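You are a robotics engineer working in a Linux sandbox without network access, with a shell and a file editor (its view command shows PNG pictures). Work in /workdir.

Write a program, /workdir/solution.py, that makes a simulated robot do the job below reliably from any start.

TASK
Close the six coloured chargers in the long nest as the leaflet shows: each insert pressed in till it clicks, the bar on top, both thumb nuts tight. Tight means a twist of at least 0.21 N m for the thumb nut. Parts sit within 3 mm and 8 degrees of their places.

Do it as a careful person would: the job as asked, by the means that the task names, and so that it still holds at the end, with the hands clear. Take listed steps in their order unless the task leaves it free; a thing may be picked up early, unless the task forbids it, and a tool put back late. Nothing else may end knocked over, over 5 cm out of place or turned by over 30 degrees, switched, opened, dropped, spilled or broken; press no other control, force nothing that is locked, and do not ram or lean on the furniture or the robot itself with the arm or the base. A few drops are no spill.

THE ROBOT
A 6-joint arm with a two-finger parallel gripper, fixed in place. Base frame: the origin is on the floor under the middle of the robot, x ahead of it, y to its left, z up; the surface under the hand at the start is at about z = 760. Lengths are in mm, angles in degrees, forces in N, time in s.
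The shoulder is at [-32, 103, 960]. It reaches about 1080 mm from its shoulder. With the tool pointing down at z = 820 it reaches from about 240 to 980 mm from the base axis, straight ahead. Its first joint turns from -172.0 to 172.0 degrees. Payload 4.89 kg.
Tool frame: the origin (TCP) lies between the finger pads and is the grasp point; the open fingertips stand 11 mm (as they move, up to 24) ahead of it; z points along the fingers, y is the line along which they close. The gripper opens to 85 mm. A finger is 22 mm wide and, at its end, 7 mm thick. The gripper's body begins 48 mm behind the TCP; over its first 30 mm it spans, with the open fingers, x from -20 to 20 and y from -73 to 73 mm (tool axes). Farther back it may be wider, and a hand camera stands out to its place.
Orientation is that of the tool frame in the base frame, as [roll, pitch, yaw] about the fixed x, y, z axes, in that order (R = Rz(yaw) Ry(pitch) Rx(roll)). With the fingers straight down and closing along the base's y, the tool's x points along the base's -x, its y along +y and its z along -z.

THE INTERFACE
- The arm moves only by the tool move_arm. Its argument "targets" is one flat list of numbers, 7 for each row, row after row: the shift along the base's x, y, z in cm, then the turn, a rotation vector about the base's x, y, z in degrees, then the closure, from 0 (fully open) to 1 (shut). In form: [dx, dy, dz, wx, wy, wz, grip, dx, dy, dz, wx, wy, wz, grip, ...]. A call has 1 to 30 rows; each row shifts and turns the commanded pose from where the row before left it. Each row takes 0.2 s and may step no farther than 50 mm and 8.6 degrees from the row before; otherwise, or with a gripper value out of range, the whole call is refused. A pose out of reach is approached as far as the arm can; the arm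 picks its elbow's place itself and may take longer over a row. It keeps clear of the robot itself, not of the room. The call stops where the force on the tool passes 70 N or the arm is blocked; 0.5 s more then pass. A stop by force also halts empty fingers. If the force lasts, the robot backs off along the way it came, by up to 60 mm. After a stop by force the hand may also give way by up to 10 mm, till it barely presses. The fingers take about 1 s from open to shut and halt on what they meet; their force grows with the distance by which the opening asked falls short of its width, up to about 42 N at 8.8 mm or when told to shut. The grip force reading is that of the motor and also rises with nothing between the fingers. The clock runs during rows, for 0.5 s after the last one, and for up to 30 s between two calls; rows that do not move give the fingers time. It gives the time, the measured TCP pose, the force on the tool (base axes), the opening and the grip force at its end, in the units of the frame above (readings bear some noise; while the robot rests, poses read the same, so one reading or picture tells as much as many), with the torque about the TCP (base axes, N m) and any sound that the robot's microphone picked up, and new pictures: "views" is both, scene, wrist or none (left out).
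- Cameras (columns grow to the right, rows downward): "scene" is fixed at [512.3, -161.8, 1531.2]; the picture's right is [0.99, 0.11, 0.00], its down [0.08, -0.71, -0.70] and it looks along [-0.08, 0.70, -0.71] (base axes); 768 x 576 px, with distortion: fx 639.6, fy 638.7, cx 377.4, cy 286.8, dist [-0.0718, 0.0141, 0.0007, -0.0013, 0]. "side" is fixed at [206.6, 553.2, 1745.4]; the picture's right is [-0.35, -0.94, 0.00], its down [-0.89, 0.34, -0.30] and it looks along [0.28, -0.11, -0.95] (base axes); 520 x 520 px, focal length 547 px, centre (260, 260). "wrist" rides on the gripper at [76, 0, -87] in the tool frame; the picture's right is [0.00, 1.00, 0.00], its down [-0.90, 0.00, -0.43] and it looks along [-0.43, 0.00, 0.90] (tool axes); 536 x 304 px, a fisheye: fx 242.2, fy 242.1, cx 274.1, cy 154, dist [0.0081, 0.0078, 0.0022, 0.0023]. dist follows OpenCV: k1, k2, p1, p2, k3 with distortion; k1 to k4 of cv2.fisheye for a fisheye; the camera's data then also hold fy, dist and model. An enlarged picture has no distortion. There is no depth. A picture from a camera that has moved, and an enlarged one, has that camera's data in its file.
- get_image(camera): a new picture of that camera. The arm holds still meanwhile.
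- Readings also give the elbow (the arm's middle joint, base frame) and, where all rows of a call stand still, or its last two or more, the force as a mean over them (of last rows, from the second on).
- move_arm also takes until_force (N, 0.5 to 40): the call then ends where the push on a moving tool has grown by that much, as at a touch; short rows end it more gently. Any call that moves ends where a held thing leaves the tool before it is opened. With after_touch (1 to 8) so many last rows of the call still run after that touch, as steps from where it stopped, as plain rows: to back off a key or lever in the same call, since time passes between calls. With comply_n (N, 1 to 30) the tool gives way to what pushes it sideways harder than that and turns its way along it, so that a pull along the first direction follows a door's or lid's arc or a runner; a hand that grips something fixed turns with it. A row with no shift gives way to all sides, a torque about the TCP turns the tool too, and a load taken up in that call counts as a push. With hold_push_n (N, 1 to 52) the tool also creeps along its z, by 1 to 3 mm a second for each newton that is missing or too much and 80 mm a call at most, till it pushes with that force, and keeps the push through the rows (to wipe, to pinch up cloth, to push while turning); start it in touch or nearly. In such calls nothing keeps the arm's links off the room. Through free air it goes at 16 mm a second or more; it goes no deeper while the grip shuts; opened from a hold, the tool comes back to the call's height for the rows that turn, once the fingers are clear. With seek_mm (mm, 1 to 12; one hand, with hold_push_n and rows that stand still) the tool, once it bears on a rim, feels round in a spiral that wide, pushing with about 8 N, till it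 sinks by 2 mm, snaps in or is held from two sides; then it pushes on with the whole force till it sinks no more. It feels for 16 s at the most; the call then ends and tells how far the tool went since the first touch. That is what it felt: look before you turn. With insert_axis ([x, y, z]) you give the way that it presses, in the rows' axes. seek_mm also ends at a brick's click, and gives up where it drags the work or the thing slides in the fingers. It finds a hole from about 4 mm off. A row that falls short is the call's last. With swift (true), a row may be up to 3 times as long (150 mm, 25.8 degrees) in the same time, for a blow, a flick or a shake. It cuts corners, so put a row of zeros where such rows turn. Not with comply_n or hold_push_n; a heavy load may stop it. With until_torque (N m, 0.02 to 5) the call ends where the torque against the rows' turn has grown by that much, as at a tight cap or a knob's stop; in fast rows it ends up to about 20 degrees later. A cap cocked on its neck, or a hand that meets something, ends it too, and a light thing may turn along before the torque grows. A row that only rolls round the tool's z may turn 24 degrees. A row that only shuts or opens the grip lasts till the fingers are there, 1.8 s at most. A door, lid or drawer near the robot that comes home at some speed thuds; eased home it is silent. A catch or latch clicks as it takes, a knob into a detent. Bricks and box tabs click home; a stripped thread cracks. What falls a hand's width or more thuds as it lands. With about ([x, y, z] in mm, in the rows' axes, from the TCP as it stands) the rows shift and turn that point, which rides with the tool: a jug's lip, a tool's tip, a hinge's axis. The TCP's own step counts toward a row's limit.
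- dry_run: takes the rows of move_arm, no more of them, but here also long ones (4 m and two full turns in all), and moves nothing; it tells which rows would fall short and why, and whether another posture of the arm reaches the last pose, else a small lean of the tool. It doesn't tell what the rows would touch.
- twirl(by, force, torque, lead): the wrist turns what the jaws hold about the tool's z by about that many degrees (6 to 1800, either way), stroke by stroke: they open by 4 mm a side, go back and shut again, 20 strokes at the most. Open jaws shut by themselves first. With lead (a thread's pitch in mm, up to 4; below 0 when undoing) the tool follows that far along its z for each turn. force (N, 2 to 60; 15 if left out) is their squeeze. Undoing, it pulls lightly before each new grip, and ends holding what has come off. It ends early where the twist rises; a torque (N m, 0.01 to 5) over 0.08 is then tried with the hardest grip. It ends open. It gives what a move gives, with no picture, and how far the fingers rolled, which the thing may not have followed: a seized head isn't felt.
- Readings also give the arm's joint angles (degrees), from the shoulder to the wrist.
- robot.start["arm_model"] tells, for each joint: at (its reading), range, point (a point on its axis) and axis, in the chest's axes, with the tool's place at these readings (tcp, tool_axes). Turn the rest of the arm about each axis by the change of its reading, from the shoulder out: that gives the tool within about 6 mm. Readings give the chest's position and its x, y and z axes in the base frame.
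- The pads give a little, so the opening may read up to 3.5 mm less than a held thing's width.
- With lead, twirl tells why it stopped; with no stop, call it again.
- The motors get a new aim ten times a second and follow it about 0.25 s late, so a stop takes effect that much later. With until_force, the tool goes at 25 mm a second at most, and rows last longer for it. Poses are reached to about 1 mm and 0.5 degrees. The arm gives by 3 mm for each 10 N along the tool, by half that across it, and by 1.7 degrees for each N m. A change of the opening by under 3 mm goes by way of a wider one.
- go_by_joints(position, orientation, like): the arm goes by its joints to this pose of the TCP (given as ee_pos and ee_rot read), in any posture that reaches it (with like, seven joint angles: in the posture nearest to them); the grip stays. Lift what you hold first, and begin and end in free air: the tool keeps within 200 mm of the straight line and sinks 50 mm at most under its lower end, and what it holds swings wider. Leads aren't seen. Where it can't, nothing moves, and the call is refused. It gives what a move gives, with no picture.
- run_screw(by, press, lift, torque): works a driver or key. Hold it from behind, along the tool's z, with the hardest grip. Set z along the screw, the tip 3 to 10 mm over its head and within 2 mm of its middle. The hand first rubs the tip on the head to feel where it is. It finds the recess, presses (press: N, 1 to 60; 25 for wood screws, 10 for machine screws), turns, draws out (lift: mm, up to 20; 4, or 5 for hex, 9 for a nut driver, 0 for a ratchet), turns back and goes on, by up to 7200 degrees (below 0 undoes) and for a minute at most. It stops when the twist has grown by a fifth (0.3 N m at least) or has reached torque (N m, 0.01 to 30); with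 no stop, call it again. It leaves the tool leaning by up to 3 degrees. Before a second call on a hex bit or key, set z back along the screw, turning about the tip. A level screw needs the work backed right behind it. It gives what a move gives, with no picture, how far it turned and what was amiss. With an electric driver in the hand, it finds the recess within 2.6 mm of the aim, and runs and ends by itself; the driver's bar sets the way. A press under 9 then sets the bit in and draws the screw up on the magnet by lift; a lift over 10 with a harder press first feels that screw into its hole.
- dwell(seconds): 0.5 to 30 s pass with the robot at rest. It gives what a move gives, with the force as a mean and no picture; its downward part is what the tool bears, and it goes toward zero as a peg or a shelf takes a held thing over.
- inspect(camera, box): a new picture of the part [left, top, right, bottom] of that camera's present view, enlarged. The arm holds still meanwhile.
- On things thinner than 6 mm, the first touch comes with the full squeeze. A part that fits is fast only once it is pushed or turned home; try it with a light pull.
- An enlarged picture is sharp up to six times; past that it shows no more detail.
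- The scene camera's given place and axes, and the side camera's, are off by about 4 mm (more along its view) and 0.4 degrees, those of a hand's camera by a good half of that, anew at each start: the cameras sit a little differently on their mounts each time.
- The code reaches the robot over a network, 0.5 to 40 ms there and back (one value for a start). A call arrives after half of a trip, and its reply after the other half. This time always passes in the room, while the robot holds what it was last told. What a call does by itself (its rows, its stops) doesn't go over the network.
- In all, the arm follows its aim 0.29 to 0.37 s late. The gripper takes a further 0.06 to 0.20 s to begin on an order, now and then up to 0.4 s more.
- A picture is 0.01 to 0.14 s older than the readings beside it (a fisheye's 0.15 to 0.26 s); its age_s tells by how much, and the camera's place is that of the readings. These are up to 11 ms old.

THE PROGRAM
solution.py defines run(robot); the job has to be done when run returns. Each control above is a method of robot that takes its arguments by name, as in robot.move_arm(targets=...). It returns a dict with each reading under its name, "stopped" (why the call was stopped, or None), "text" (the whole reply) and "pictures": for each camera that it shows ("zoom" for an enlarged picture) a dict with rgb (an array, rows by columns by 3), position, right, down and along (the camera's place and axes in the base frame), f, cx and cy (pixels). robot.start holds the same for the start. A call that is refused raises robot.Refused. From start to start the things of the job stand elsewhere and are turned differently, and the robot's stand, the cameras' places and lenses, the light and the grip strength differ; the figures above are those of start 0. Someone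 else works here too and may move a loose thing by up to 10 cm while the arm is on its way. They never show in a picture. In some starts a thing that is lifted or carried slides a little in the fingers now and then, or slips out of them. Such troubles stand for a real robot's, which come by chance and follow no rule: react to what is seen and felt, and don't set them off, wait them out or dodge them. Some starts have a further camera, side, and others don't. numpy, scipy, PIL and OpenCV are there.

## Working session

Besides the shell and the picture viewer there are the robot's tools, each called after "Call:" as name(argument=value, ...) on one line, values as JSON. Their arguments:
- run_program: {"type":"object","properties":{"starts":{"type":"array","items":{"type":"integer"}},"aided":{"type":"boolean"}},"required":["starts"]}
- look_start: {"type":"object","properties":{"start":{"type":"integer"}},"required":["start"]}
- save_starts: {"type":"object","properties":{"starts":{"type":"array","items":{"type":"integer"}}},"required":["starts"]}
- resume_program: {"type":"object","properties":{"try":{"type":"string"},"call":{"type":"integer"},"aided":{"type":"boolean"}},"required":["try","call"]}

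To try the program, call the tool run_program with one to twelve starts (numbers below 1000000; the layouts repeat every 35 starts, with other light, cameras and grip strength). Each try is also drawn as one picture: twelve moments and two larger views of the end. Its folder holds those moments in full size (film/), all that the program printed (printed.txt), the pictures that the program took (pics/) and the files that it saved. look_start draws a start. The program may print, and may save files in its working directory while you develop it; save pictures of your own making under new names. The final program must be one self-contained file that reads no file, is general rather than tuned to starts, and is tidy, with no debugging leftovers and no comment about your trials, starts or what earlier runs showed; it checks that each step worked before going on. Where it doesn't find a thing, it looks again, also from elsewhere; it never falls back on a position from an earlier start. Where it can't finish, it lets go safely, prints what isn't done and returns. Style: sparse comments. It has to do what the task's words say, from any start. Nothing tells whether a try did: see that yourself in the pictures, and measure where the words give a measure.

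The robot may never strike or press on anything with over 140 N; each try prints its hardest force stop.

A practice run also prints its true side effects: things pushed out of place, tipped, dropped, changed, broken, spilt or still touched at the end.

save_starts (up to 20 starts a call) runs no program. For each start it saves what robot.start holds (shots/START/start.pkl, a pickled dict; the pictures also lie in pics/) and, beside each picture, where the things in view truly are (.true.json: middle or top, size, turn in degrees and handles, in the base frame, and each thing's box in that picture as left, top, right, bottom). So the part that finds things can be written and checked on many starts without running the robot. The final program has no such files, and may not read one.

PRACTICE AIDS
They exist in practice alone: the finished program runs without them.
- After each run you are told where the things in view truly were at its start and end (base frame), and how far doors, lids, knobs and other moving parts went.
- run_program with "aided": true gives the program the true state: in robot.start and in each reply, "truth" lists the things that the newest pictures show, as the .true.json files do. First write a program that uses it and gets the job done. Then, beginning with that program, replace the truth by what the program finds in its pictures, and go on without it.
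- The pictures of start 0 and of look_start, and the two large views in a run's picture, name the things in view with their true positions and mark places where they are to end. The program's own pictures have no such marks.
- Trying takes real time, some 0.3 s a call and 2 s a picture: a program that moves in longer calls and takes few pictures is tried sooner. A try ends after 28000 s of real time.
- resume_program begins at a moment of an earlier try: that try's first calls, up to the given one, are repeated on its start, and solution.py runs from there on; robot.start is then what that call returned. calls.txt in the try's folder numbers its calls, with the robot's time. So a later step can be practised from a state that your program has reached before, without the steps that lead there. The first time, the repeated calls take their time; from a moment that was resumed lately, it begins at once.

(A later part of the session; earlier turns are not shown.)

```bash
cd /workdir && cat src/g_grasp* src/h_cell*
```

```text
# ---------------------------------------------------------------- grasps

LEANS = np.arange(-16.5, 17, 1.5)
HOVER, RELEASE = 28.0, 6.5


def box_points(low, high, pitch):
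    points = grid(*(np.linspace(a, b, int(np.ceil((b - a) / pitch)) + 1) for a, b in zip(low, high)))
    return points[np.any((points == low) | (points == high), 1)]


def finger_points(opening):
    back = np.arange(6, 39, 4)
    points = np.r_[grid([-9, -4.5, 0, 4.5, 9], [0, 3.5, 7], [0]), grid([-11, 11], [0, 7], [3, *back]),
                   grid([-9, 0, 9], [13], back), box_points((-14, 1, 38), (14, 27, 60), 9.5)]
    points = points * [1, 1, -1] + [0, opening / 2, tip_ahead(opening)]
    return np.r_[points, points * [1, -1, 1]]


HAND_POINTS = np.concatenate([box_points((-20, -72, -95), (20, 72, -55), 21), box_points((65, -16, -115), (97, 16, -84), 17),
                              box_points((-55, -25, -121), (-33, 25, -85), 19)]
                             + [lifted(rounded(86, 86, 43, facets=4), z) for z in range(-85, -190, -20)])


def near_hand(relief, arm, poses):
    """A price for how near the gripper's body and the wrist come to things; infinite for a touch."""
    points, cost = apply(poses, HAND_POINTS), np.zeros(len(poses))
    for margin, over, price in ((10, 3, np.inf), (18, 10, 12)):
        cost[relief.overlap(points, margin) > -over] += price
    cost[relief.overlap(arm.wrist(place(poses), axis(poses, 'z'))[0], 65) > -75] = np.inf
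    return cost


def near_fingers(relief, poses, opening):
    points, cost = apply(poses, finger_points(opening)), np.zeros(len(poses))
    for margin, over, price in ((1, -0.4, np.inf), (2, 0.8, 25), (4, 2, 8)):
        cost[relief.overlap(points, margin) > -over] += price
    return cost


def backed_off(pose, distance):
    """The pose moved up as steeply as the fingers' planes allow."""
    closing = axis(pose, 'y')
    return frame(distance * unit(UP - closing[..., 2:] * closing)) @ pose


class Sides:
    """Two opposite sides to grip a shape by, with the tool's pitches, depths and offsets; a round one counts as spun."""

    def __init__(self, closing, contact, width, pitches, depths, offsets=(0,), price=0.0, exact=True, spin=0):
        self.closing, self.contact, self.width, self.exact = closing, np.array(contact, float), width, exact
        self.spin = rot('z', spin)
        flip, pitch, self.depth, offset = grid([0, 180], pitches, depths, offsets).T
        approach = -UP if abs(closing[2]) < 0.5 else Y
        square = frame(contact)
        square[:3, :3] = np.stack([np.cross(closing, approach), closing, approach], 1)
        self.tools = square @ rot('y', pitch) @ rot('z', flip) @ shift(offset, 0, self.depth - tip_ahead(width))
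        self.prices = price + 2.5 * np.abs(self.depth - depths[0]) + np.abs(offset)

    def picks(self, part, relief, arm, leans):
        """Cost, tool in the part's frame, tool pose and opening of each grasp that can take the part."""
        index, lean = grid(np.arange(len(self.tools)), leans).T
        index = index.astype(int)
        tools = about(self.contact, lean[:, None] * axis(self.tools[index], 'x')) @ self.tools[index]
        poses = part.pose @ self.spin @ tools
        tilt = angle(axis(poses, 'z'), -UP)
        cost = self.prices[index] + 0.3 * tilt + 4 * np.abs(lean) + 10 * ~arm.reaches(poses, 10)
        keep = (tilt < 62) & (np.abs(axis(poses, 'y')[:, 2]) < 0.55) & arm.reaches(poses)
        keep &= self.depth[index] - self.width / 2 * np.sin(np.radians(np.abs(lean))) > 1.9
        keep[keep] = relief.overlap(apply(poses[keep], finger_points(self.width)), 1) < 0.4
        keep = np.flatnonzero(keep)[np.argsort(cost[keep])[:1500]]
        poses, openings = poses[keep], self.width + np.array([12, 8.5, 5.5])
        room = np.array([near_fingers(relief, poses, opening) + 5 * k for k, opening in enumerate(openings)])
        cost = cost[keep] + room.min(0) + near_hand(relief, arm, poses)
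        opening, free = openings[room.argmin(0)], np.isfinite(cost)
        free &= relief.overlap(apply(backed_off(poses, HOVER), finger_points(openings[1])), 1) < 0
        return [column[free] for column in (cost, tools[keep], poses, opening)]

    def landing(self, poses, relief, arm, leeway, tilt_price=0.3, margin=5.0):
        """A price for letting go at these tool poses, where the fingers may stop short by the leeway."""
        short = relief.overlap(apply(poses, finger_points(self.width + 3)))
        poses = raised(poses, np.maximum(short, 0))
        tilt = angle(axis(poses, 'z'), -UP)
        free = (short < leeway + 0.4) & (tilt < 67 - margin) & arm.reaches(poses, margin) & arm.reaches(raised(poses, 50), margin)
        cost = np.where(free, tilt_price * tilt + np.maximum(short, 0), np.inf)
        cost[free] += near_hand(relief, arm, poses[free])
        return cost


CASING_SIDES = [Sides(Y, (0, 0, -5), 20.4, span(40, 5), (8, 5, 3)),
                Sides(X, (0, 0, -7), 37.5, span(90, 5), (7, 5.5, 4), span(5, 2.5), 15),
                Sides(UP, (0, 0, -28.5), 57.0, np.arange(0, 360, 10), (7, 5), span(3, 3), 30, exact=False)]
SIDES = {INSERT: [Sides(Y, (0, 0, -1.5), 16.0, span(60, 5), (5.5, 4, 2.5), span(5, 5)),
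                  Sides(X, (0, 0, -1.5), 37.0, span(120, 5), (6, 5, 4), span(6, 3), 15),
                  Sides(X, (0, 0, -19), 29.6, np.r_[span(40, 10) - 90, span(40, 10) + 90], (5, 3, 2), exact=False),
                  Sides(UP, (0, 0, -19), 39.0, np.arange(0, 360, 10), (5, 3, 2), span(12, 3), 20, exact=False)],
         NUT: [Sides(X, (0, 0, -5.5), 29.7, span(180, 7.5), (4.5, 3), span(8, 4), spin=spin) for spin in range(0, 180, 20)]
         + [Sides(UP, (0, 0, -8), 16.0, np.arange(0, 360, 15), (5, 2), span(6, 6), 20, exact=False)],
         BAR: [Sides(Y, (0, 0, 0), 26.0, [0], (9.5, 8, 7, 6, 5.5, 5, 4.5), span(20, 20))],
         **{shape: CASING_SIDES for shape in CASINGS.values()}}


class Grasp:
    def __init__(self, sides, index, cost, pose, opening):
        self.sides, self.index, self.cost, self.pose, self.opening = sides, index, cost, pose, opening

    def held(self, part, tool):
        """The part's pose in the hand once the pads have centred it and squared it about the tool's axis."""
        hold = inv(tool) @ part.pose @ self.sides.spin
        contact, closing = apply(hold, self.sides.contact), hold[:3, :3] @ self.sides.closing
        return shift(y=-contact[1]) @ about(contact, UP * np.degrees(closing[0] * np.sign(closing[1]))) @ hold


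def seen_in_hand(part, sides, tool, view):
    """The held part as the view shows it. One view tells little of depth, so a slide has to be plain to count."""
    contact = apply(part.pose, sides.contact)
    basis = frame(contact - place(tool)) @ tool
    if part.shape is BAR:
        return fit(part, [view], (), (0, 0.2, 1, 0.5, 1, 0.3), basis, (4, 2, 1.2))
    sight = apply(inv(basis), place(view.camera))
    basis = basis @ rot('y', np.degrees(np.arctan2(sight[0], sight[2])))

    def tried(pose):
        thing = fit(Thing(part.shape, pose), [view], (), (1.2, 0.7, 0.01, 2.5, 3, 2.5), basis, (3, 1.5, 1.2))
        slide = inv(basis) @ thing.pose @ inv(part.pose) @ basis
        size = norm(place(slide) * [1, 0, 1]) ** 2 + norm(turn_of(slide)) ** 2 / 8
        return rating(thing, [view], doubt=400) - 0.01 * min(size / 1.3, size / 24 + 4.7), thing

    turns = [0, 14, -14] if sides.closing[0] and part.shape is not NUT else [0]
    found = [tried(basis @ shift(across) @ rot('y', pitch) @ inv(basis) @ part.pose @ rot('z', turn))
             for across, pitch, turn in grid(span(5, 2.5), span(30, 15), turns)]
    for _, thing in sorted(found, key=first)[-3:]:
        found += [tried(frame(depth * axis(basis, 'z')) @ thing.pose) for depth in span(6, 1)]
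    thing = max(found, key=first)[1]
    return thing if rating(thing, [view]) > 0.3 else part


def grasps(part, places, room, relief, arm, failed=(), parking=False):
    """Grasps, best first, that take the part clear of `room` and put it in one of the places clear of `relief`."""
    terms = [0] if parking else {INSERT: [15], NUT: [5, 2.0]}.get(part.shape, [0])
    found = []
    for leans in ([0], LEANS if parking else LEANS[np.abs(LEANS) <= 6]):
        for sides in (sides for sides in SIDES[part.shape] if parking or (sides.exact and failed.count(sides) < 2)):
            cost, tools, poses, openings = sides.picks(part, room, arm, leans)
            for index, target in enumerate(places if len(cost) else []):
                total = cost + sides.landing(target @ tools, relief, arm, *terms) + 40 * failed.count(sides)
                best = total.argmin()
                if np.isfinite(total[best]):
                    found.append(Grasp(sides, index, total[best], poses[best], openings[best]))
        if found:
            break
    return sorted(found, key=lambda grasp: grasp.cost)
# ---------------------------------------------------------------- looking

TILES = [(-200, -170), (-200, 70), (10, 70), (220, 70), (220, -170), (10, -170)]
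OUTER_TILES = [(-110, -330), (-370, -260), (-370, -20), (330, -60), (330, -260), (110, -330)]
ROLLS = span(165, 30)
SURE = 0.42


class Cell:
    """What is known of the bench, and the ways to look at it."""

    def __init__(self, robot):
        self.robot, self.arm = robot, Arm(robot)
        self.mount = Mount()
        self.lens = View(robot.start['pictures']['wrist'], Mount())
        self.eye = inv(self.arm.pose) @ self.lens.given
        self.bench = BENCH
        self.tray, self.nest, self.leaflet = (Thing(shape, UPRIGHT) for shape in (TRAY, NEST, LEAFLET))
        self.ground = self.held = None
        self.loose, self.fitted, self.overviews = [], {}, []

    def things(self, without=None):
        known = [self.tray, self.nest, self.leaflet, *self.loose, *self.fitted.values()]
        return [thing for thing in known if thing is not without and thing.score > SURE]

    def relief(self, without=None):
        return self.ground.plus([thing for thing in self.things(without) if thing is not self.leaflet])

    def walled(self, relief):
        return relief.plus([self.leaflet, Thing(SCREW_MACHINE, self.tray.pose)])

    def travel(self, goal, rest=0):
        """Goes up, over and down, no higher than it must, and by touch where the way down is narrow."""
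        arm, relief = self.arm, self.ground and self.relief()
        points = np.r_[HAND_POINTS, finger_points(arm.opening), finger_points(MAX_OPENING * (1 - arm.closure))]
        if self.held:
            points = np.r_[points, apply(self.held.pose, box_points(*self.held.shape.bounds, 10))]
        for height in range(110 if self.held else 180, 360, 12):
            over = [arm.eased(raised(T, max(0.0, self.bench + height - T[2, 3]))) for T in (arm.aim, goal)]
            way = apply(np.array([arm.eased(T) for T in over[:1] + arm.path(*over, step=12)]), points)
            if not relief or (relief.overlap(way, 14).max() < -12 and way[..., 2].min() > self.bench + 75):
                break
        narrow = min(relief.overlap(apply(goal, points), 5) + 5, over[1][2, 3] - goal[2, 3]) if relief else 0
        stopped = arm.move(*over, raised(goal, max(narrow, 0)), rest=rest)
        if stopped or (narrow > 0 and arm.feel(goal, 5, 4)):
            raise Trouble(stopped or 'the hand met something on its way down')

    def zoom(self, point, half):
        local = apply(inv(self.arm.pose @ self.eye), point)
        reach = np.clip(self.lens.focal[0] * np.arctan(half / norm(local)), 45, self.lens.size[1] / 2 - 1)
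        middle = np.clip(self.lens.pixels(local), reach, self.lens.size - reach)
        reply = self.robot.inspect(camera='wrist', box=[int(v) for v in (*(middle - reach), *(middle + reach))])
        note(truth=reply.get('truth'))
        return View(reply['pictures']['zoom'], self.mount, self.arm.pose, self.arm.opening)

    def look(self, point, half, distance, toward=UP, subject=None, rolls=ROLLS):
        """A picture round the point, from as near to the given direction as reach and clear sight allow."""
        arm, focal, middle = self.arm, self.lens.focal[0], self.lens.centre[1]
        reach = max(45, focal * np.arctan(half / distance))
        rows = np.linspace(reach + 1, max(reach + 1, 172 - reach), 2)
        a, b, roll, row, scale = grid(span(1.2, 0.15), span(1.2, 0.15), rolls, rows, [1, 1.25, 1.5]).T
        back = unit(unit(toward) + np.c_[a, b, 0 * a])
        pitch = angle(axis(self.eye, 'z'), UP) - np.degrees((middle - row) / focal)
        poses = arm.pose_at(point + back * distance * scale[:, None], -back, roll) @ rot('y', pitch) @ frame(-place(self.eye))
        cost = (3 * angle(back, toward) + 200 * scale + angle(axis(poses, 'z'), -UP)
                + np.abs(arm.posture(poses)[1] - arm.posture(arm.aim)[1]) / 6)
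        outline = apply(poses, np.r_[lifted(np.zeros((5, 2)), [20, -40, -100, -170, -240]), [place(self.eye)]])
        free = arm.reaches(poses, 10) & (outline[..., 2].min(1) > self.bench + (120 if self.ground else 300))
        if self.ground:
            relief = self.relief(subject)
            free &= relief.overlap(np.hstack([outline, arm.wrist(place(poses), axis(poses, 'z'))[0] - 60 * UP]), 85) < -15
            if subject:
                cost += 100 * (relief.overlap(point + back[:, None] * np.arange(10, 100, 4)[:, None], 6) > 0)
        if not free.any():
            return None
        self.travel(poses[np.where(free, cost, np.inf).argmin()], rest=2)
        return self.zoom(point, half)

    def looks(self, *wishes):
        return [view for view in (self.look(*wish) for wish in wishes) if view]

    def find_fixtures(self):
        """Finds the tray, the nest and the leaflet from high above."""
        scene = View(self.robot.start['pictures']['scene'], Mount())
        aim, guess = aimed_at(scene, BENCH), find_large(TRAY, BENCH + TRAY_HEIGHT, [scene], 550)[1]
        centres = [guess.middle + 60 * unit(self.arm.base - guess.middle) * [1, 1, 0]] if guess else []
        centres += [aim + offset for offset in ((0, 0, 0), (250, 0, 0), (0, 250, 0), (-250, 0, 0), (0, -250, 0))]
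        self.overviews, tray, nest = [], (0.0, None), (0.0, None)
        for centre in centres:
            for view in self.looks((centre, 320, 480)):
                self.overviews.append(view)
                tray = max(tray, find_large(TRAY, BENCH + TRAY_HEIGHT, [view], 350), key=first)
                nest = max(nest, find_large(NEST, BENCH + NEST_HEIGHT, [view], 350), key=first)
                note('fixtures', tray[0], nest[0], views=[view], things=[tray[1], nest[1]])
            if tray[0] > 0.33 and nest[0] > (0.4 if self.fitted else 0.6):
                break
        else:
            raise Trouble('the nest or the tray was not found')
        self.tray.pose, self.nest.pose = tray[1].pose, nest[1].pose
        self.fit_tray(self.overviews)
        self.ground = self.walled(Relief(np.r_[place(self.tray.pose)[:2] - Relief.SIZE / 2, self.bench]))
        self.measure_nest()

    def fit_tray(self, views):
        """Fits the tray, which also matches fairly well one pocket off, and the leaflet behind it."""
        shifted = self.tray.pose @ shift(span(TRAY_PITCH, TRAY_PITCH))
        self.tray = best_fit(TRAY, shifted, views, self.things(self.tray), (5, 5, 0.5, 0, 0, 1.2), (12, 6, 3))[1]
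        foot = self.tray.pose @ shift(45, 160, 1.5 - TRAY_HEIGHT)
        self.leaflet = fit_leaflet(Thing(LEAFLET, foot @ rot('x', 60)), views, 12, (25, 10, 4, 2))

    def measure_nest(self):
        """Fits the nest closely and turns it so that its sticker is at -y; the varied rolls give the camera's mount."""
        nest, corners = self.nest, ((-1, -1), (-1, 1), (1, 1), (1, -1))
        views = self.looks(*((apply(nest.pose, 70 * along * X), 110, 270, UP + 0.5 * across * axis(nest.pose, 'y'), None, rolls)
                             for (along, across), rolls in zip(corners, np.split(ROLLS, 4))))
        fit(nest, views + self.overviews, self.things(), (3, 3, 2, 0.2, 0.2, 1), reaches=(6, 3, 1.5, 1.5), mount=self.mount)
        sides = [sticker_seen(nest.pose @ rot('z', turn), views) for turn in (0, 180)]
        note('nest', place(nest.pose), rating(nest, views), sides, place(self.mount.error), views=views, things=[nest])
        if rating(nest, views, self.things()) < 0.5 or max(sides) < 2 * min(sides) + 0.1:
            raise Trouble('the front of the nest was not made out')
        nest.pose = flat(*place(nest.pose), heading(axis(nest.pose, 'x')) + 180 * np.argmax(sides))
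        self.bench = self.ground.origin[2] = nest.pose[2, 3] - NEST_HEIGHT

    def follow_nest(self, views):
        """Refits the nest, which can slide; returns whether it is still about where it was."""
        fit(self.nest, views, self.things(), (3, 3, 0, 0, 0, 1), reaches=(6, 3, 1.5))
        return rating(self.nest, views, self.things()) > 0.55

    def survey(self, shapes, due, expected, wide):
        """Looks over the bench for the loose parts, also in the expected poses; only those due can be on the nest."""
        self.arm.ask(MAX_OPENING)
        self.loose = []
        views = self.looks(*((apply(self.tray.pose, np.r_[tile, -TRAY_HEIGHT]), 175, 420)
                             for tile in TILES + OUTER_TILES * wide))
        if not self.follow_nest(views):
            self.find_fixtures()
        self.fit_tray(views + self.overviews)
        others = self.things()
        found = find_parts([shape for shape in shapes if shape is not BAR], views, self.bench, self.tray, self.nest, others, wide)
        found += find_bar(views, self.bench, others) if BAR in shapes else []
        found += [best_fit(shape, self.nest.pose @ poses, views, others, (2, 2, 3, 2, 2, 0)) for shape, poses in expected]
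        for score, part in sorted(found, key=first, reverse=True):
            part.score = score
            x, y, _ = apply(inv(self.tray.pose), part.middle)
            early = part.shape not in due and covers(self.nest, part.middle)
            known = any(thing.takes_in(part) and (thing.shape is INSERT or part.shape is not INSERT)
                        for thing in self.fitted.values())
            double = any(thing.takes_in(part) and part.takes_in(thing) for thing in self.loose)
            if score > 0.25 and abs(x) < 400 and y < 175 and not (early or known or double):
                self.loose.append(part)
        self.ground = self.walled(clutter(self.ground.origin, views, self.things()))
        note('survey', [(t.shape.name, round(t.score, 2), apply(inv(self.tray.pose), t.middle).round()) for t in self.loose],
             views=views, things=self.things())

    def look_round(self, part):
        """Looks at a part from all sides, to tell how much room there is beside it."""
        views = self.looks(*((part.middle, 140, 300, UP + 0.7 * axis(rot('z', yaw), 'x')) for yaw in (0, 90, 180, 270)))
        self.ground = self.walled(clutter(self.ground.origin, views, self.things(), self.ground))
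        note('look round', views=views, things=self.things())

    def search(self, part, views):
        """The best fit near a part that may lie otherwise than was thought: (rating, thing)."""
        others, reaches, good = self.things(part), (5, 2.5, 1.3), 0.62
        if part.shape is BAR:
            return best_fit(BAR, [part.pose], views, others, (2, 2, 2, 1, 0.5, 1), reaches)

        def better(best, poses):
            if best[0] > good:
                return best
            return max(best, best_fit(part.shape, poses, views, others, (2, 2, 2, 6, 6, 5), reaches, good), key=first)

        tilts = frame(turn=np.concatenate([size * np.eye(3) for size in (18, -18, 38, -38)]))
        over = about(max(part.shape.middle[2], -20) * UP, (0, 180, 0))
        best = better((-1.0, None), part.pose @ np.array([UPRIGHT, over, *tilts]))
        if best[0] < 0.5:
            found = find_parts([part.shape], views, self.bench, self.tray, self.nest, others, True)
            poses = [thing.pose for _, thing in sorted(found, key=first, reverse=True) if norm(thing.middle - part.middle) < 35
                     and not any(other.shape is part.shape and other.takes_in(thing) for other in others)]
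            best = better(best, poses[:6])
            best = better(best, [*frame(np.r_[3 * np.eye(3), -3 * np.eye(3)]) @ best[1].pose, *best[1].pose @ tilts])
        return best

    def study(self, part):
        """Fits a part closely from two sides; returns the views, or nothing if the part is not there."""
        across, unsure = unit(np.cross(axis(part.pose, 'x'), UP)), part.score <= SURE
        if part.shape is BAR:
            views = self.looks(*((apply(part.pose, 120 * side * X), 70, 250, UP + 0.3 * side * across) for side in (1, -1)))
        else:
            views = self.looks(*((part.middle, 45, 240, UP + 0.5 * side * across, part) for side in (1, -1)))
        part.score, thing = self.search(part, views)
        note('study', part.shape.name, part.score, thing.middle, angle(axis(thing.pose, 'z'), UP), views=views, things=[thing])
        if part.score < SURE or (part.shape is INSERT and axis(thing.pose, 'z')[2] < -0.7):
            # Something else, or an insert of the stock, which stands on its cap: it is still in the way.
            if not (unsure or covers(self.tray, part.middle) or covers(self.nest, part.middle)):
                self.ground = self.ground.plus([part if part.score < SURE else thing])
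            return []
        part.pose = thing.pose
        if unsure:
            self.ground = self.ground.minus(part, 8)
        return views
```

```bash
cd /workdir && cat src/i_job*
```

```text
# ---------------------------------------------------------------- the job

SEARCH = [(0, 0), (0, 0), (2, 0), (-2, 0), (4, 0), (-4, 0), (0, 1.5), (0, -1.5)]
TWIST, PITCH = 0.3, 1.25


class Seat:
    """A place in the nest, and the heights over it at which a part enters, is surely in, and may be let go."""

    def __init__(self, name, shape, x, z, heights):
        self.name, self.shape, self.x, self.z = name, shape, x, z
        self.entry, self.begun, self.allowance = heights


STEPS = [[Seat(f'{colour} casing {k + 1}', CASINGS[colour], POCKETS[k], 24, (33, 10, 3.5)) for k, colour in enumerate(ORDER)],
         [Seat(f'insert {k + 1}', INSERT, x, 27, (37, 25, 21)) for k, x in enumerate(POCKETS)],
         [Seat('bar', BAR, 0, 40, (24, 22, 3.5))],
         [Seat(f'thumb nut {k + 1}', NUT, x, 56, (13, 0, 8.5)) for k, x in enumerate((-STUD, STUD))]]


class Job(Cell):
    def __init__(self, robot):
        super().__init__(robot)
        self.failures = []

    def failed(self, part):
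        """The sides by which the part could not be taken where it is; None for a look that did not bear it out."""
        return [sides for spot, sides in self.failures if norm(spot - part.middle) < 12]

    def open_seats(self):
        return [seat for step in STEPS for seat in step if seat not in self.fitted]

    def targets(self, seat):
        """The poses in which a part is right in its seat."""
        pose = self.nest.pose @ shift(seat.x, 0, seat.z)
        if seat.shape is INSERT:
            casing = self.fitted[STEPS[0][STEPS[1].index(seat)]].pose
            skew = (heading(axis(casing, 'x')) - heading(axis(pose, 'x'))) % 180
            return [flat(*place(casing)[:2], pose[2, 3], heading(axis(pose, 'x')) + skew)]
        turns = {BAR: (0, 180), NUT: range(0, 360, 30)}.get(seat.shape, (90, -90))
        return [pose @ rot('z', turn) for turn in turns]

    def sits(self, part, seat):
        error = inv(self.targets(seat)[0]) @ part.pose
        skew = 0 if part.shape is NUT else (heading(axis(error, 'x')) + 90) % 180 - 90
        return (norm(place(error)[:2]) < 3.5 and -4 < error[2, 3] < seat.allowance
                and angle(axis(error, 'z'), UP) < 9 and abs(skew) < 9)

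    def pick(self, part, grasp, views):
        """Takes the part after a last look at it, and lifts it clear."""
        arm, others = self.arm, self.things(part)
        self.failures.append((part.middle, grasp.sides))
        arm.ask(grasp.opening)
        self.travel(arm.eased(backed_off(grasp.pose, HOVER)), rest=2)
        view = self.zoom(part.middle, 80 if part.shape is BAR else 36)
        before = part.pose
        fit(part, views + [view], others, (1, 1, 1, 1, 1, 1), reaches=(2.5, 1.3))
        note('last look', rating(part, [view], others), place(part.pose) - place(before), views=[view], things=[part])
        if rating(part, [view], others) < 0.1:
            raise Trouble(f'the {part.shape.name} is no longer there')
        goal = frame(apply(part.pose, grasp.sides.contact) - apply(before, grasp.sides.contact)) @ grasp.pose
        if arm.feel(arm.eased(backed_off(goal, HOVER - 9)), 5) or arm.feel(goal, 5, 4):
            if arm.pose[2, 3] > goal[2, 3] + 2.5:
                raise Trouble(f'the fingers met something above the {part.shape.name}')
            arm.move(raised(arm.aim, 0.6))
        arm.grip(0)
        if abs(arm.opening - grasp.sides.width) > (2.5 if grasp.sides.exact else 4.5):
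            arm.grip(grasp.opening)
            raise Trouble(f'the {part.shape.name} was not gripped')
        self.failures = [(spot, sides) for spot, sides in self.failures if norm(spot - part.middle) > 12]
        self.loose.remove(part)
        self.held = Thing(part.shape, grasp.held(part, arm.pose))
        note('gripped', place(arm.pose) - place(goal), arm.opening)
        stopped = arm.move(backed_off(arm.aim, HOVER), step=14)
        if stopped:
            raise Trouble(stopped)

    def check_grip(self, grasp):
        if abs(self.arm.opening - grasp.sides.width) > 4.5:
            raise Trouble(f'the {self.held.shape.name} has slipped')

    def measure_hold(self, grasp):
        """Corrects the part's pose in the hand from a picture, as it may have slid."""
        self.check_grip(grasp)
        tool, shape = self.arm.pose, self.held.shape
        view = self.zoom(apply(tool @ self.held.pose, shape.middle / 2), 70 if shape is BAR else 38)
        seen = seen_in_hand(Thing(shape, tool @ self.held.pose), grasp.sides, tool, view)
        note('hold', rating(seen, [view]), apply(inv(tool), apply(seen.pose, grasp.sides.contact)) - apply(self.held.pose, grasp.sides.contact), turn_of(inv(tool) @ seen.pose @ inv(self.held.pose)), views=[view], things=[seen])
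        self.held.pose = inv(tool) @ seen.pose

    def let_go(self, opening):
        self.arm.grip(opening)
        self.held = None
        self.arm.move(backed_off(self.arm.aim, 40), step=20)

    def put(self, grasp, seat, target):
        """Lowers the held part into its seat, trying beside it where it catches."""
        arm, above = self.arm, seat.entry + 11
        self.travel(raised(target @ inv(self.held.pose), above), rest=2)
        for along, across in SEARCH:
            self.measure_hold(grasp)
            if seat.shape is NUT:
                target = frame(place(target)) @ rot('z', heading(axis(arm.pose @ self.held.pose, 'x')))
            closing = axis(arm.pose, 'y')
            goal = frame(along * np.cross(closing, UP) + across * closing) @ target @ inv(self.held.pose)
            if not np.isfinite(grasp.sides.landing(goal[None], self.relief(), arm, seat.allowance + 3, margin=0)[0]):
                raise Trouble(f'the {seat.shape.name} has turned in the fingers')
            arm.move(raised(goal, above))
            arm.feel(raised(goal, seat.entry + 2), 3, 2)
            for force in (3, 8):
                arm.feel(raised(goal, -3), force)
                height = (arm.pose @ self.held.pose)[2, 3] - target[2, 3]
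                note('lowered', (along, across), force, height, (place(arm.pose) - place(goal))[:2])
                if not seat.allowance < height < seat.begun:
                    break
            self.check_grip(grasp)
            if height < seat.allowance or (seat.shape is NUT and height < seat.entry + 1 and self.on_stud()):
                return self.let_go(grasp.sides.width + RELEASE)
            arm.move(raised(goal, above), step=15, rest=2)
        raise Trouble(f'the {seat.name} does not go in')

    def on_stud(self):
        """Feels round with the nut until the stud holds it from the sides."""
        felt = self.arm.send([self.arm.aim] * 2, hold_push_n=5, seek_mm=5, insert_axis=[0, 0, -1])
        self.arm.reset_aim()
        note('seek', felt)
        return 'two sides' in (felt or '')

    def parking_places(self, part, relief):
        """Poses for the part on clear ground, roomiest first, that differ from its own only in place and yaw."""
        tray = self.tray.pose
        resting = frame(-np.r_[part.middle[:2], part.corners[:, 2].min()]) @ part.pose
        if part.shape is BAR:
            skew = (heading(axis(tray, 'x')) - heading(axis(resting, 'x')) + 90) % 180 - 90
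            poses = frame(apply(tray, grid([0], span(72, 6), [0]))) @ rot('z', skew) @ resting
            outline = apply(poses, grid(span(160, 8), span(13, 13), [0]))
            return poses[relief.under(outline, 8).max(1) < TRAY_HEIGHT + 3]
        spots = apply(tray, grid(span(270, 30), np.arange(-330, -100, 20), [0]))
        spots[:, 2] = self.bench
        room = sum(relief.under(spots, margin) == 0 for margin in (45, 55, 70, 90))
        order = np.argsort(0.002 * norm(spots - part.middle) - room)
        poses = [frame(spot) @ rot('z', heading(self.arm.base - spot) - heading(axis(resting, 'z')) + turn) @ resting
                 for spot in spots[order][room[order] > 0][:30:6] for turn in (35, -35, 75, -75)]
        return np.reshape(poses, (-1, 4, 4))

    def set_down(self, pose):
        """Rests the held part at the pose, by touch, and lets go."""
        arm, shape = self.arm, self.held.shape
        goal, opening = pose @ inv(self.held.pose), self.arm.opening
        self.travel(arm.eased(raised(goal, 25)))
        if not arm.feel(raised(goal, -12), 3):
            raise Trouble('there is no ground to set the part on')
        part = Thing(shape, arm.pose @ self.held.pose)
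        self.let_go(opening + 10)
        self.loose.append(part)

    def across_nest(self, point):
        """The two poses with the tool straight down at the point and closing along the nest, and their rolls."""
        poses = flat(*point, heading(axis(self.nest.pose, 'x')) + np.array([90, -90])) @ TOOL_DOWN
        return poses, self.arm.posture(poses)[1]

    def fingertips_at(self, point, opening):
        poses, rolls = self.across_nest(point)
        return poses[np.abs(rolls).argmin()] @ shift(z=-tip_ahead(opening))

    def press(self, seat):
        arm = self.arm
        goal = self.fingertips_at(place(self.targets(seat)[0]), 0)
        arm.ask(0)
        self.travel(raised(goal, 24), rest=3)
        for force in (15, 25, 36):
            arm.feel(raised(goal, -16), force)
            height = arm.pose[2, 3] - goal[2, 3]
            note('pressed', force, height, arm.sounds)
            arm.move(raised(goal, 30))
            if height < -4:
                break
            if height < 3 and (force > 30 or any('snap' in sound or 'click' in sound for sound in arm.sounds)):
                return
        raise Trouble(f'the {seat.name} does not click in')

    def tighten(self, seat):
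        """Runs the nut down until the twist is reached, with the fingers low enough to hold it all the way."""
        arm = self.arm
        goal = self.fingertips_at(place(self.targets(seat)[0]) - 8.5 * UP, 30)
        arm.ask(44)
        self.travel(raised(goal, 28))
        arm.feel(raised(goal, 20), 6)
        for _ in range(6):
            if arm.feel(arm.pose_at(place(goal), -UP, arm.posture(arm.aim)[1]), 6):
                raise Trouble(f'the fingers met the {seat.name}')
            reply = arm.read(self.robot.twirl(by=1500, force=15, torque=TWIST, lead=PITCH))
            arm.reset_aim()
            arm.ask(max(arm.opening, 44))
            note('twirl', arm.pose[2, 3] - goal[2, 3], reply['stopped'], reply['text'].split('strokes:')[-1][:3].strip())
            if reply['stopped']:
                break
        arm.move(raised(arm.aim, 40))
        if 'torque' not in (reply['stopped'] or ''):
            raise Trouble(f'the {seat.name} is not tight')

    def confirm(self):
        """Looks at the nest; forgets what is not in its seat. The nuts are known by their twist."""
        over = apply(self.nest.pose, 25 * UP)
        views = self.looks((over, 165, 300, UP, None, np.clip(self.across_nest(over)[1], -165, 165)))
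        if not self.follow_nest(views):
            raise Trouble('the nest has moved')
        missing = []
        for seat, thing in self.fitted.items():
            if seat.shape is not NUT and not any(other.shape is not NUT and other.z > seat.z
                                                 and covers(self.fitted[other], thing.middle) for other in self.fitted):
                fit(thing, views, self.things(), (1.5, 1.5, 0, 0, 0, 2), reaches=(4, 2))
                thing.score = rating(thing, views, self.things())
                if thing.score < 0.3 or not self.sits(thing, seat):
                    missing.append(seat)
        note('confirm', rating(self.nest, views, self.things()),
             [(s.name, round(t.score, 2), place(inv(self.nest.pose @ shift(s.x, 0, s.z)) @ t.pose)) for s, t in self.fitted.items()],
             views=views, things=[self.nest, *self.fitted.values()])
        for seat in missing:
            del self.fitted[seat]
        if missing:
            raise Trouble(f'the {missing[0].name} is not in its seat')

    def finish(self, seat, pose):
        if seat.shape is INSERT:
            self.press(seat)
        elif seat.shape is NUT:
            self.tighten(seat)
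        self.fitted[seat] = Rider(seat.shape, pose, self.nest)
        self.confirm()

    def choices(self, part, seats):
        """The seats for the part that nothing else lies on, each with the poses that are right there."""
        others = [other for other in self.loose if other is not part and other.score > SURE]
        return [(seat, target) for seat in seats if seat.shape is part.shape for target in self.targets(seat)
                if all(norm(other.middle - place(target)) > 32 for other in others)]

    def advance(self, seats):
        """Brings one part into one of the seats, or nearer to it; what lies on the nest comes first."""
        parts = [part for part in self.loose if any(seat.shape is part.shape for seat in seats)]
        parts.sort(key=lambda part: len(self.failed(part)) - part.score
                   - (part.score > SURE and covers(self.nest, part.middle)))
        self.arm.sounds.clear()
        stuck = []
        for part in parts:
            likely = part.score > 0.55 and not self.failed(part)
            views = self.study(part)
            if not views:
                self.loose.remove(part)
                self.failures.append((part.middle, None))
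                if likely and part.score < SURE:
                    raise Trouble(f'the {part.shape.name} is not where it was seen')
                continue
            for seat, target in sorted(self.choices(part, seats), key=lambda choice: norm(turn_of(inv(choice[1]) @ part.pose))):
                if self.sits(part, seat):
                    self.loose.remove(part)
                    return self.finish(seat, target)
            if self.bring(part, seats, views, self.relief(part)):
                return None
            stuck.append((part, views))
        for part, views in stuck:
            self.look_round(part)
            if any(self.bring(part, seats, views, room) for room in (self.relief(part), self.relief(part).shrunk())):
                return None
        raise Trouble(f'no {seats[0].shape.name} was found that can be taken')

    def detour(self, part, places, room, relief):
        """The best way to the places by a stop on clear ground, where a part may be turned over: (cost, grasp, stop)."""
        attitudes, ways = [part.pose], {}
        if axis(part.pose, 'z')[2] < -0.7:
            attitudes = frame(part.middle) @ rot('x', [90, -90])
        elif part.shape is NUT:
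            attitudes += [frame(part.middle), frame(part.middle, 180 * UP)]
        stops = np.concatenate([self.parking_places(Thing(part.shape, pose), relief) for pose in attitudes])
        for grasp in grasps(part, stops, room, relief, self.arm, self.failed(part), parking=True):
            if grasp.index not in ways and all(grasp.cost + 5 < cost for cost, _, _ in ways.values()):
                onward = grasps(Thing(part.shape, stops[grasp.index]), places, relief, relief, self.arm)
                ways[grasp.index] = (grasp.cost + (onward[0].cost if onward else np.inf), grasp, stops[grasp.index])
        return min(ways.values(), key=first, default=(np.inf, None, None))

    def bring(self, part, seats, views, room):
        """Takes the part, clear of `room`, to a seat or to a stop on the way; returns whether there was a grasp."""
        choices, relief = self.choices(part, seats), self.relief(part)
        places = [target for _, target in choices]
        direct = grasps(part, places, room, relief, self.arm, self.failed(part))
        if not direct or direct[0].cost > 70:
            cost, grasp, stop = self.detour(part, places, room, relief)
            if cost + 20 < (direct[0].cost if direct else np.inf):
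                note('park', SIDES[part.shape].index(grasp.sides), grasp.cost, cost, angle(axis(grasp.pose, 'z'), -UP), grasp.opening, place(stop))
                self.pick(part, grasp, views)
                self.set_down(stop)
                return True
        if direct:
            grasp, (seat, target) = direct[0], choices[direct[0].index]
            note('direct', seat.name, SIDES[part.shape].index(grasp.sides), grasp.cost, angle(axis(grasp.pose, 'z'), -UP), grasp.opening)
            self.pick(part, grasp, views)
            self.put(grasp, seat, target)
            self.finish(seat, target)
        return bool(direct)

    def check_nuts(self):
        """Tries the nuts once more, as each may have eased the other."""
        for seat in STEPS[-1]:
            self.finish(seat, self.fitted.pop(seat).pose)

    def free_hand(self):
        """Sets down whatever is still in the fingers, on clear ground if it can, and rises."""
        arm = self.arm
        arm.move(backed_off(arm.aim, 30), step=15)
        if self.held:
            poses = self.parking_places(Thing(self.held.shape, arm.pose @ self.held.pose), self.relief())
            for pose in poses[arm.reaches(poses @ inv(self.held.pose))][::3]:
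                if self.held and arm.opening > 4:
                    with contextlib.suppress(Trouble):
                        self.set_down(pose)
        if self.held and arm.opening > 4:
            arm.feel(raised(arm.aim, self.bench - arm.aim[2, 3]), 3)
            self.let_go(arm.opening + 10)
        self.held = None
        arm.move(raised(arm.aim, max(0.0, self.bench + 190 - arm.aim[2, 3])))

    def run(self):
        self.find_fixtures()
        troubles, progress, lost = 0, 0, True
        for _ in range(90):
            seats = next(filter(None, ([seat for seat in step if seat not in self.fitted] for step in STEPS)), [])
            if troubles > 7:
                break
            try:
                if lost:
                    if troubles:
                        self.free_hand()
                    expected = [(seat.shape, shift(seat.x, 0, seat.z + np.linspace(0, seat.entry, 4)))
                                for seat in seats if seat.shape in (BAR, NUT)]
                    self.survey({seat.shape for seat in self.open_seats()}, {seat.shape for seat in seats}, expected, troubles > 1)
                    lost = False
                if not seats:
                    return self.check_nuts()
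                self.advance(seats)
                if len(self.fitted) > progress:
                    troubles, progress = 0, len(self.fitted)
            except Trouble as trouble:
                print('Looking again:', trouble)
                note('TROUBLE', trouble)
                troubles, lost = troubles + 1, True


def run(robot):
    job = Job(robot)
    try:
        job.run()
    except Trouble as trouble:
        print('Stopped:', trouble)
    job.free_hand()
    left = [seat.name for seat in job.open_seats()]
    print('Not done: ' + ', '.join(left) if left else 'Done: six chargers closed and clamped.')
```

```bash
cd /workdir && cat /tmp/n7.py; cat dev/e16.py; cat dev/build.py; ls; ls dev; tail -5 ~/.bash_history 2>/dev/null
```

```text
import sys; sys.path.insert(0,'/workdir/dev'); A=sys.argv[1:]; sys.argv=sys.argv[:1]
exec(open('/workdir/dev/offline.py').read().split("if __name__")[0])
ims=[]
for a in A:
    r,ks=a.split(':'); r=r.replace('_','_start'); j=Fake(r); L=open(f'/workdir/runs/{r}/log.txt').read()
    for k in ks.split(','):
        m=re.search(r'\[%03d\] study ([a-z ]+) ([\d.]+).*truth ([a-z ]+) \[(.*)\] yaw (\S+) tilt (\d+)'%int(k),L)
        vs,ts=dbg(r,int(k)); true=ts[0].middle-np.array(m[4].split(),float); t0=time.time()
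        s,t=j.search(ts[0],vs)
        print(r,k,m[1],'/',m[3],m[6],'old',m[2],'new %.2f'%(s),t.middle-true,round(angle(axis(t.pose,'z'),UP)),round(time.time()-t0,1),flush=True)
        ims+=[cv2.resize(overlay(t,v),(300,300)) for v in vs]
mont(ims,'/tmp/m.jpg',6)
SEED, RATE = 1, {'bar': 0.4, 'thumb nut': 0.35, 'insert': 0.22}
_init, _travel, _send = Job.__init__, Job.travel, Arm.send
def init(job, robot):
    _init(job, robot); job.rng = np.random.default_rng([SEED, int(abs(robot.start['ee_pos'][1]) * 10)]); job.arm.drop = None; job.dropped = {}
def travel(job, goal, rest=0):
    if job.held and job.dropped.get(job.held.shape.name, 0) < 2 and job.rng.random() < RATE.get(job.held.shape.name, 0.2):
        job.arm.drop = job.rng.uniform(0.2, 0.85); name = job.held.shape.name; job.dropped[name] = job.dropped.get(name, 0) + 1
        note('DROP', name, job.arm.drop)
    return _travel(job, goal, rest)
def send(arm, poses, **options):
    if getattr(arm, 'drop', None):
        k, arm.drop = max(2, int(arm.drop * len(poses))), None
        _send(arm, poses[:k]); arm.grip(arm.opening + 8); arm.grip(0); arm.reset_aim()
        return 'the held thing left the tool (test)'
    return _send(arm, poses, **options)
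Job.__init__, Job.travel, Arm.send = init, travel, send
import ast, glob, sys
files = sorted(glob.glob('/workdir/src/*.py'))
parts = [open(f).read().strip('\n') + '\n' for f in files]
if sys.argv[1:] == ['final']:
    text = '\n\n'.join(parts); lines = text.split('\n'); drop = set()
    for node in ast.walk(ast.parse(text)):
        if isinstance(node, ast.Expr) and isinstance(node.value, ast.Call) and getattr(node.value.func, 'id', '') == 'note':
            drop |= set(range(node.lineno - 1, node.end_lineno))
    text = '\n'.join(l for k, l in enumerate(lines) if k not in drop)
else:
    parts.insert(1, open('/workdir/dev/note.py').read())
    text = '\n\n'.join(parts + [open(f'/workdir/dev/{n}.py').read() for n in sys.argv[1:]])
compile(text, 'solution.py', 'exec'); open('/workdir/solution.py', 'w').write(text); print(len(text.split('\n')), 'lines')
dev
pics
runs
shots
solution.py
src
start0
base.py
build.py
devhead.py
e1.py
e10.py
e11.py
e12.py
e13.py
e14.py
e15.py
e16.py
e2.py
e3.py
e4.py
e5.py
e6.py
e7.py
e8.py
e9.py
ev.sh
layouts.pkl
lib.py
mont.py
note.py
offline.py
plan.py
resume.cfg
resume.py
show.py
vis0.py
```

```bash
cd /workdir && cat dev/offline.py; cat dev/ev.sh; ls runs 2>/dev/null | tail -40
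```

```text
import sys,re,time; sys.path.insert(0,'/workdir/dev')
from lib import *
def note(*a,**k):
    if a and a[0] in ('park','direct'):
        if a[0]=='park' or a[3]>30: print('    ',*[round(float(x),1) if isinstance(x,(float,np.floating)) else x for x in a],'cpu %.1f'%(time.time()-T0[0]))
exec(source('a_head','b_arm','c_view','d_fit','e_find','f_space','g_grasp','h_cell','i_job'))
T0=[0]
class Fake(Job):
    def __init__(s,run):
        class R: pass
        rb=R(); rb.start=pickle.load(open('/workdir/shots/0/start.pkl','rb')); super().__init__(rb)
        L=open(f'/workdir/runs/{run}/log.txt').read(); k=int(re.search(r'\[(\d+)\] survey',L)[1])
        s.views,ts=dbg(run,k); s.tray,s.nest,s.leaflet=ts[:3]; s.bench=s.nest.pose[2,3]-NEST_HEIGHT; s.overviews=dbg(run,1)[0]; s.overviews[0].mount=s.views[0].mount
        s.ground=Relief(np.r_[place(s.tray.pose)[:2]-520,s.bench])
    def looks(s,*w): list(w); return s.views
    def look_round(s,p): print('     look round',apply(inv(s.tray.pose),p.middle).round())
    def study(s,p): T0[0]=time.time(); return s.views if p.score>SURE else []
    def pick(s,p,g,v): s.loose.remove(p); s.held=p
    def set_down(s,pose): s.loose.append(Thing(s.held.shape,pose))
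    def put(s,*a): pass
    def finish(s,seat,pose): s.fitted[seat]=Rider(seat.shape,pose,s.nest)
if __name__=='__main__':
  for r in sys.argv[1:]:
    j=Fake(r.replace('_','_start')); t=time.time(); j.survey({s.shape for s in j.open_seats()},set(CASINGS.values()),[],False)
    print(r,'survey %.0fs'%(time.time()-t),[(t.shape.name[:3],round(float(t.score),2)) for t in j.loose if t.score<.7],len([t for t in j.loose if t.score>SURE]))
    try:
        for _ in range(40):
            seats=next(filter(None,([s for s in st if s not in j.fitted] for st in STEPS)),None)
            if not seats: break
            j.advance(seats)
    except Trouble as e: print('  TROUBLE',e)
#!/bin/bash
# ev.sh run_start from to [arm]
f=$(ls -d /workdir/runs/${1%_*}_start${1#*_})/log.txt
awk -v a=${2:-0} -v b=${3:-1e9} -v arm=${4:-0} '{ if (match($0,/t=[0-9.]+/)) t=substr($0,RSTART+2,RLENGTH-2)+0; if (t>=a && t<=b && (arm || $0 !~ /^      \./) && $0 ~ /t=/) print }' $f | sed -e 's/stopped in row [0-9]*: the force on the tool changed.*/TOUCH/' -e 's/array//g' -e 's/  */ /g' -e 's/ cpu=[0-9]*//' -e 's/power insert/ins/' | awk -v w=${W:-190} '{ if ($0 ~ / confirm /) print substr($0,1,30); else print substr($0,1,w) }'
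022_start5
022_start7
023_start1
023_start12
023_start15
023_start18
023_start2
023_start4
023_start6
023_start7
024_start15
024_start18
024_start4
024_start8
025_start10
025_start11
025_start12
025_start13
025_start14
025_start16
025_start17
025_start19
025_start3
025_start9
026_start11
027_start11
027_start2
027_start7
028_start11
028_start2
028_start7
029_start11
030_start11
030_start16
030_start3
030_start5
031_start0
031_start1
031_start2
031_start6
```

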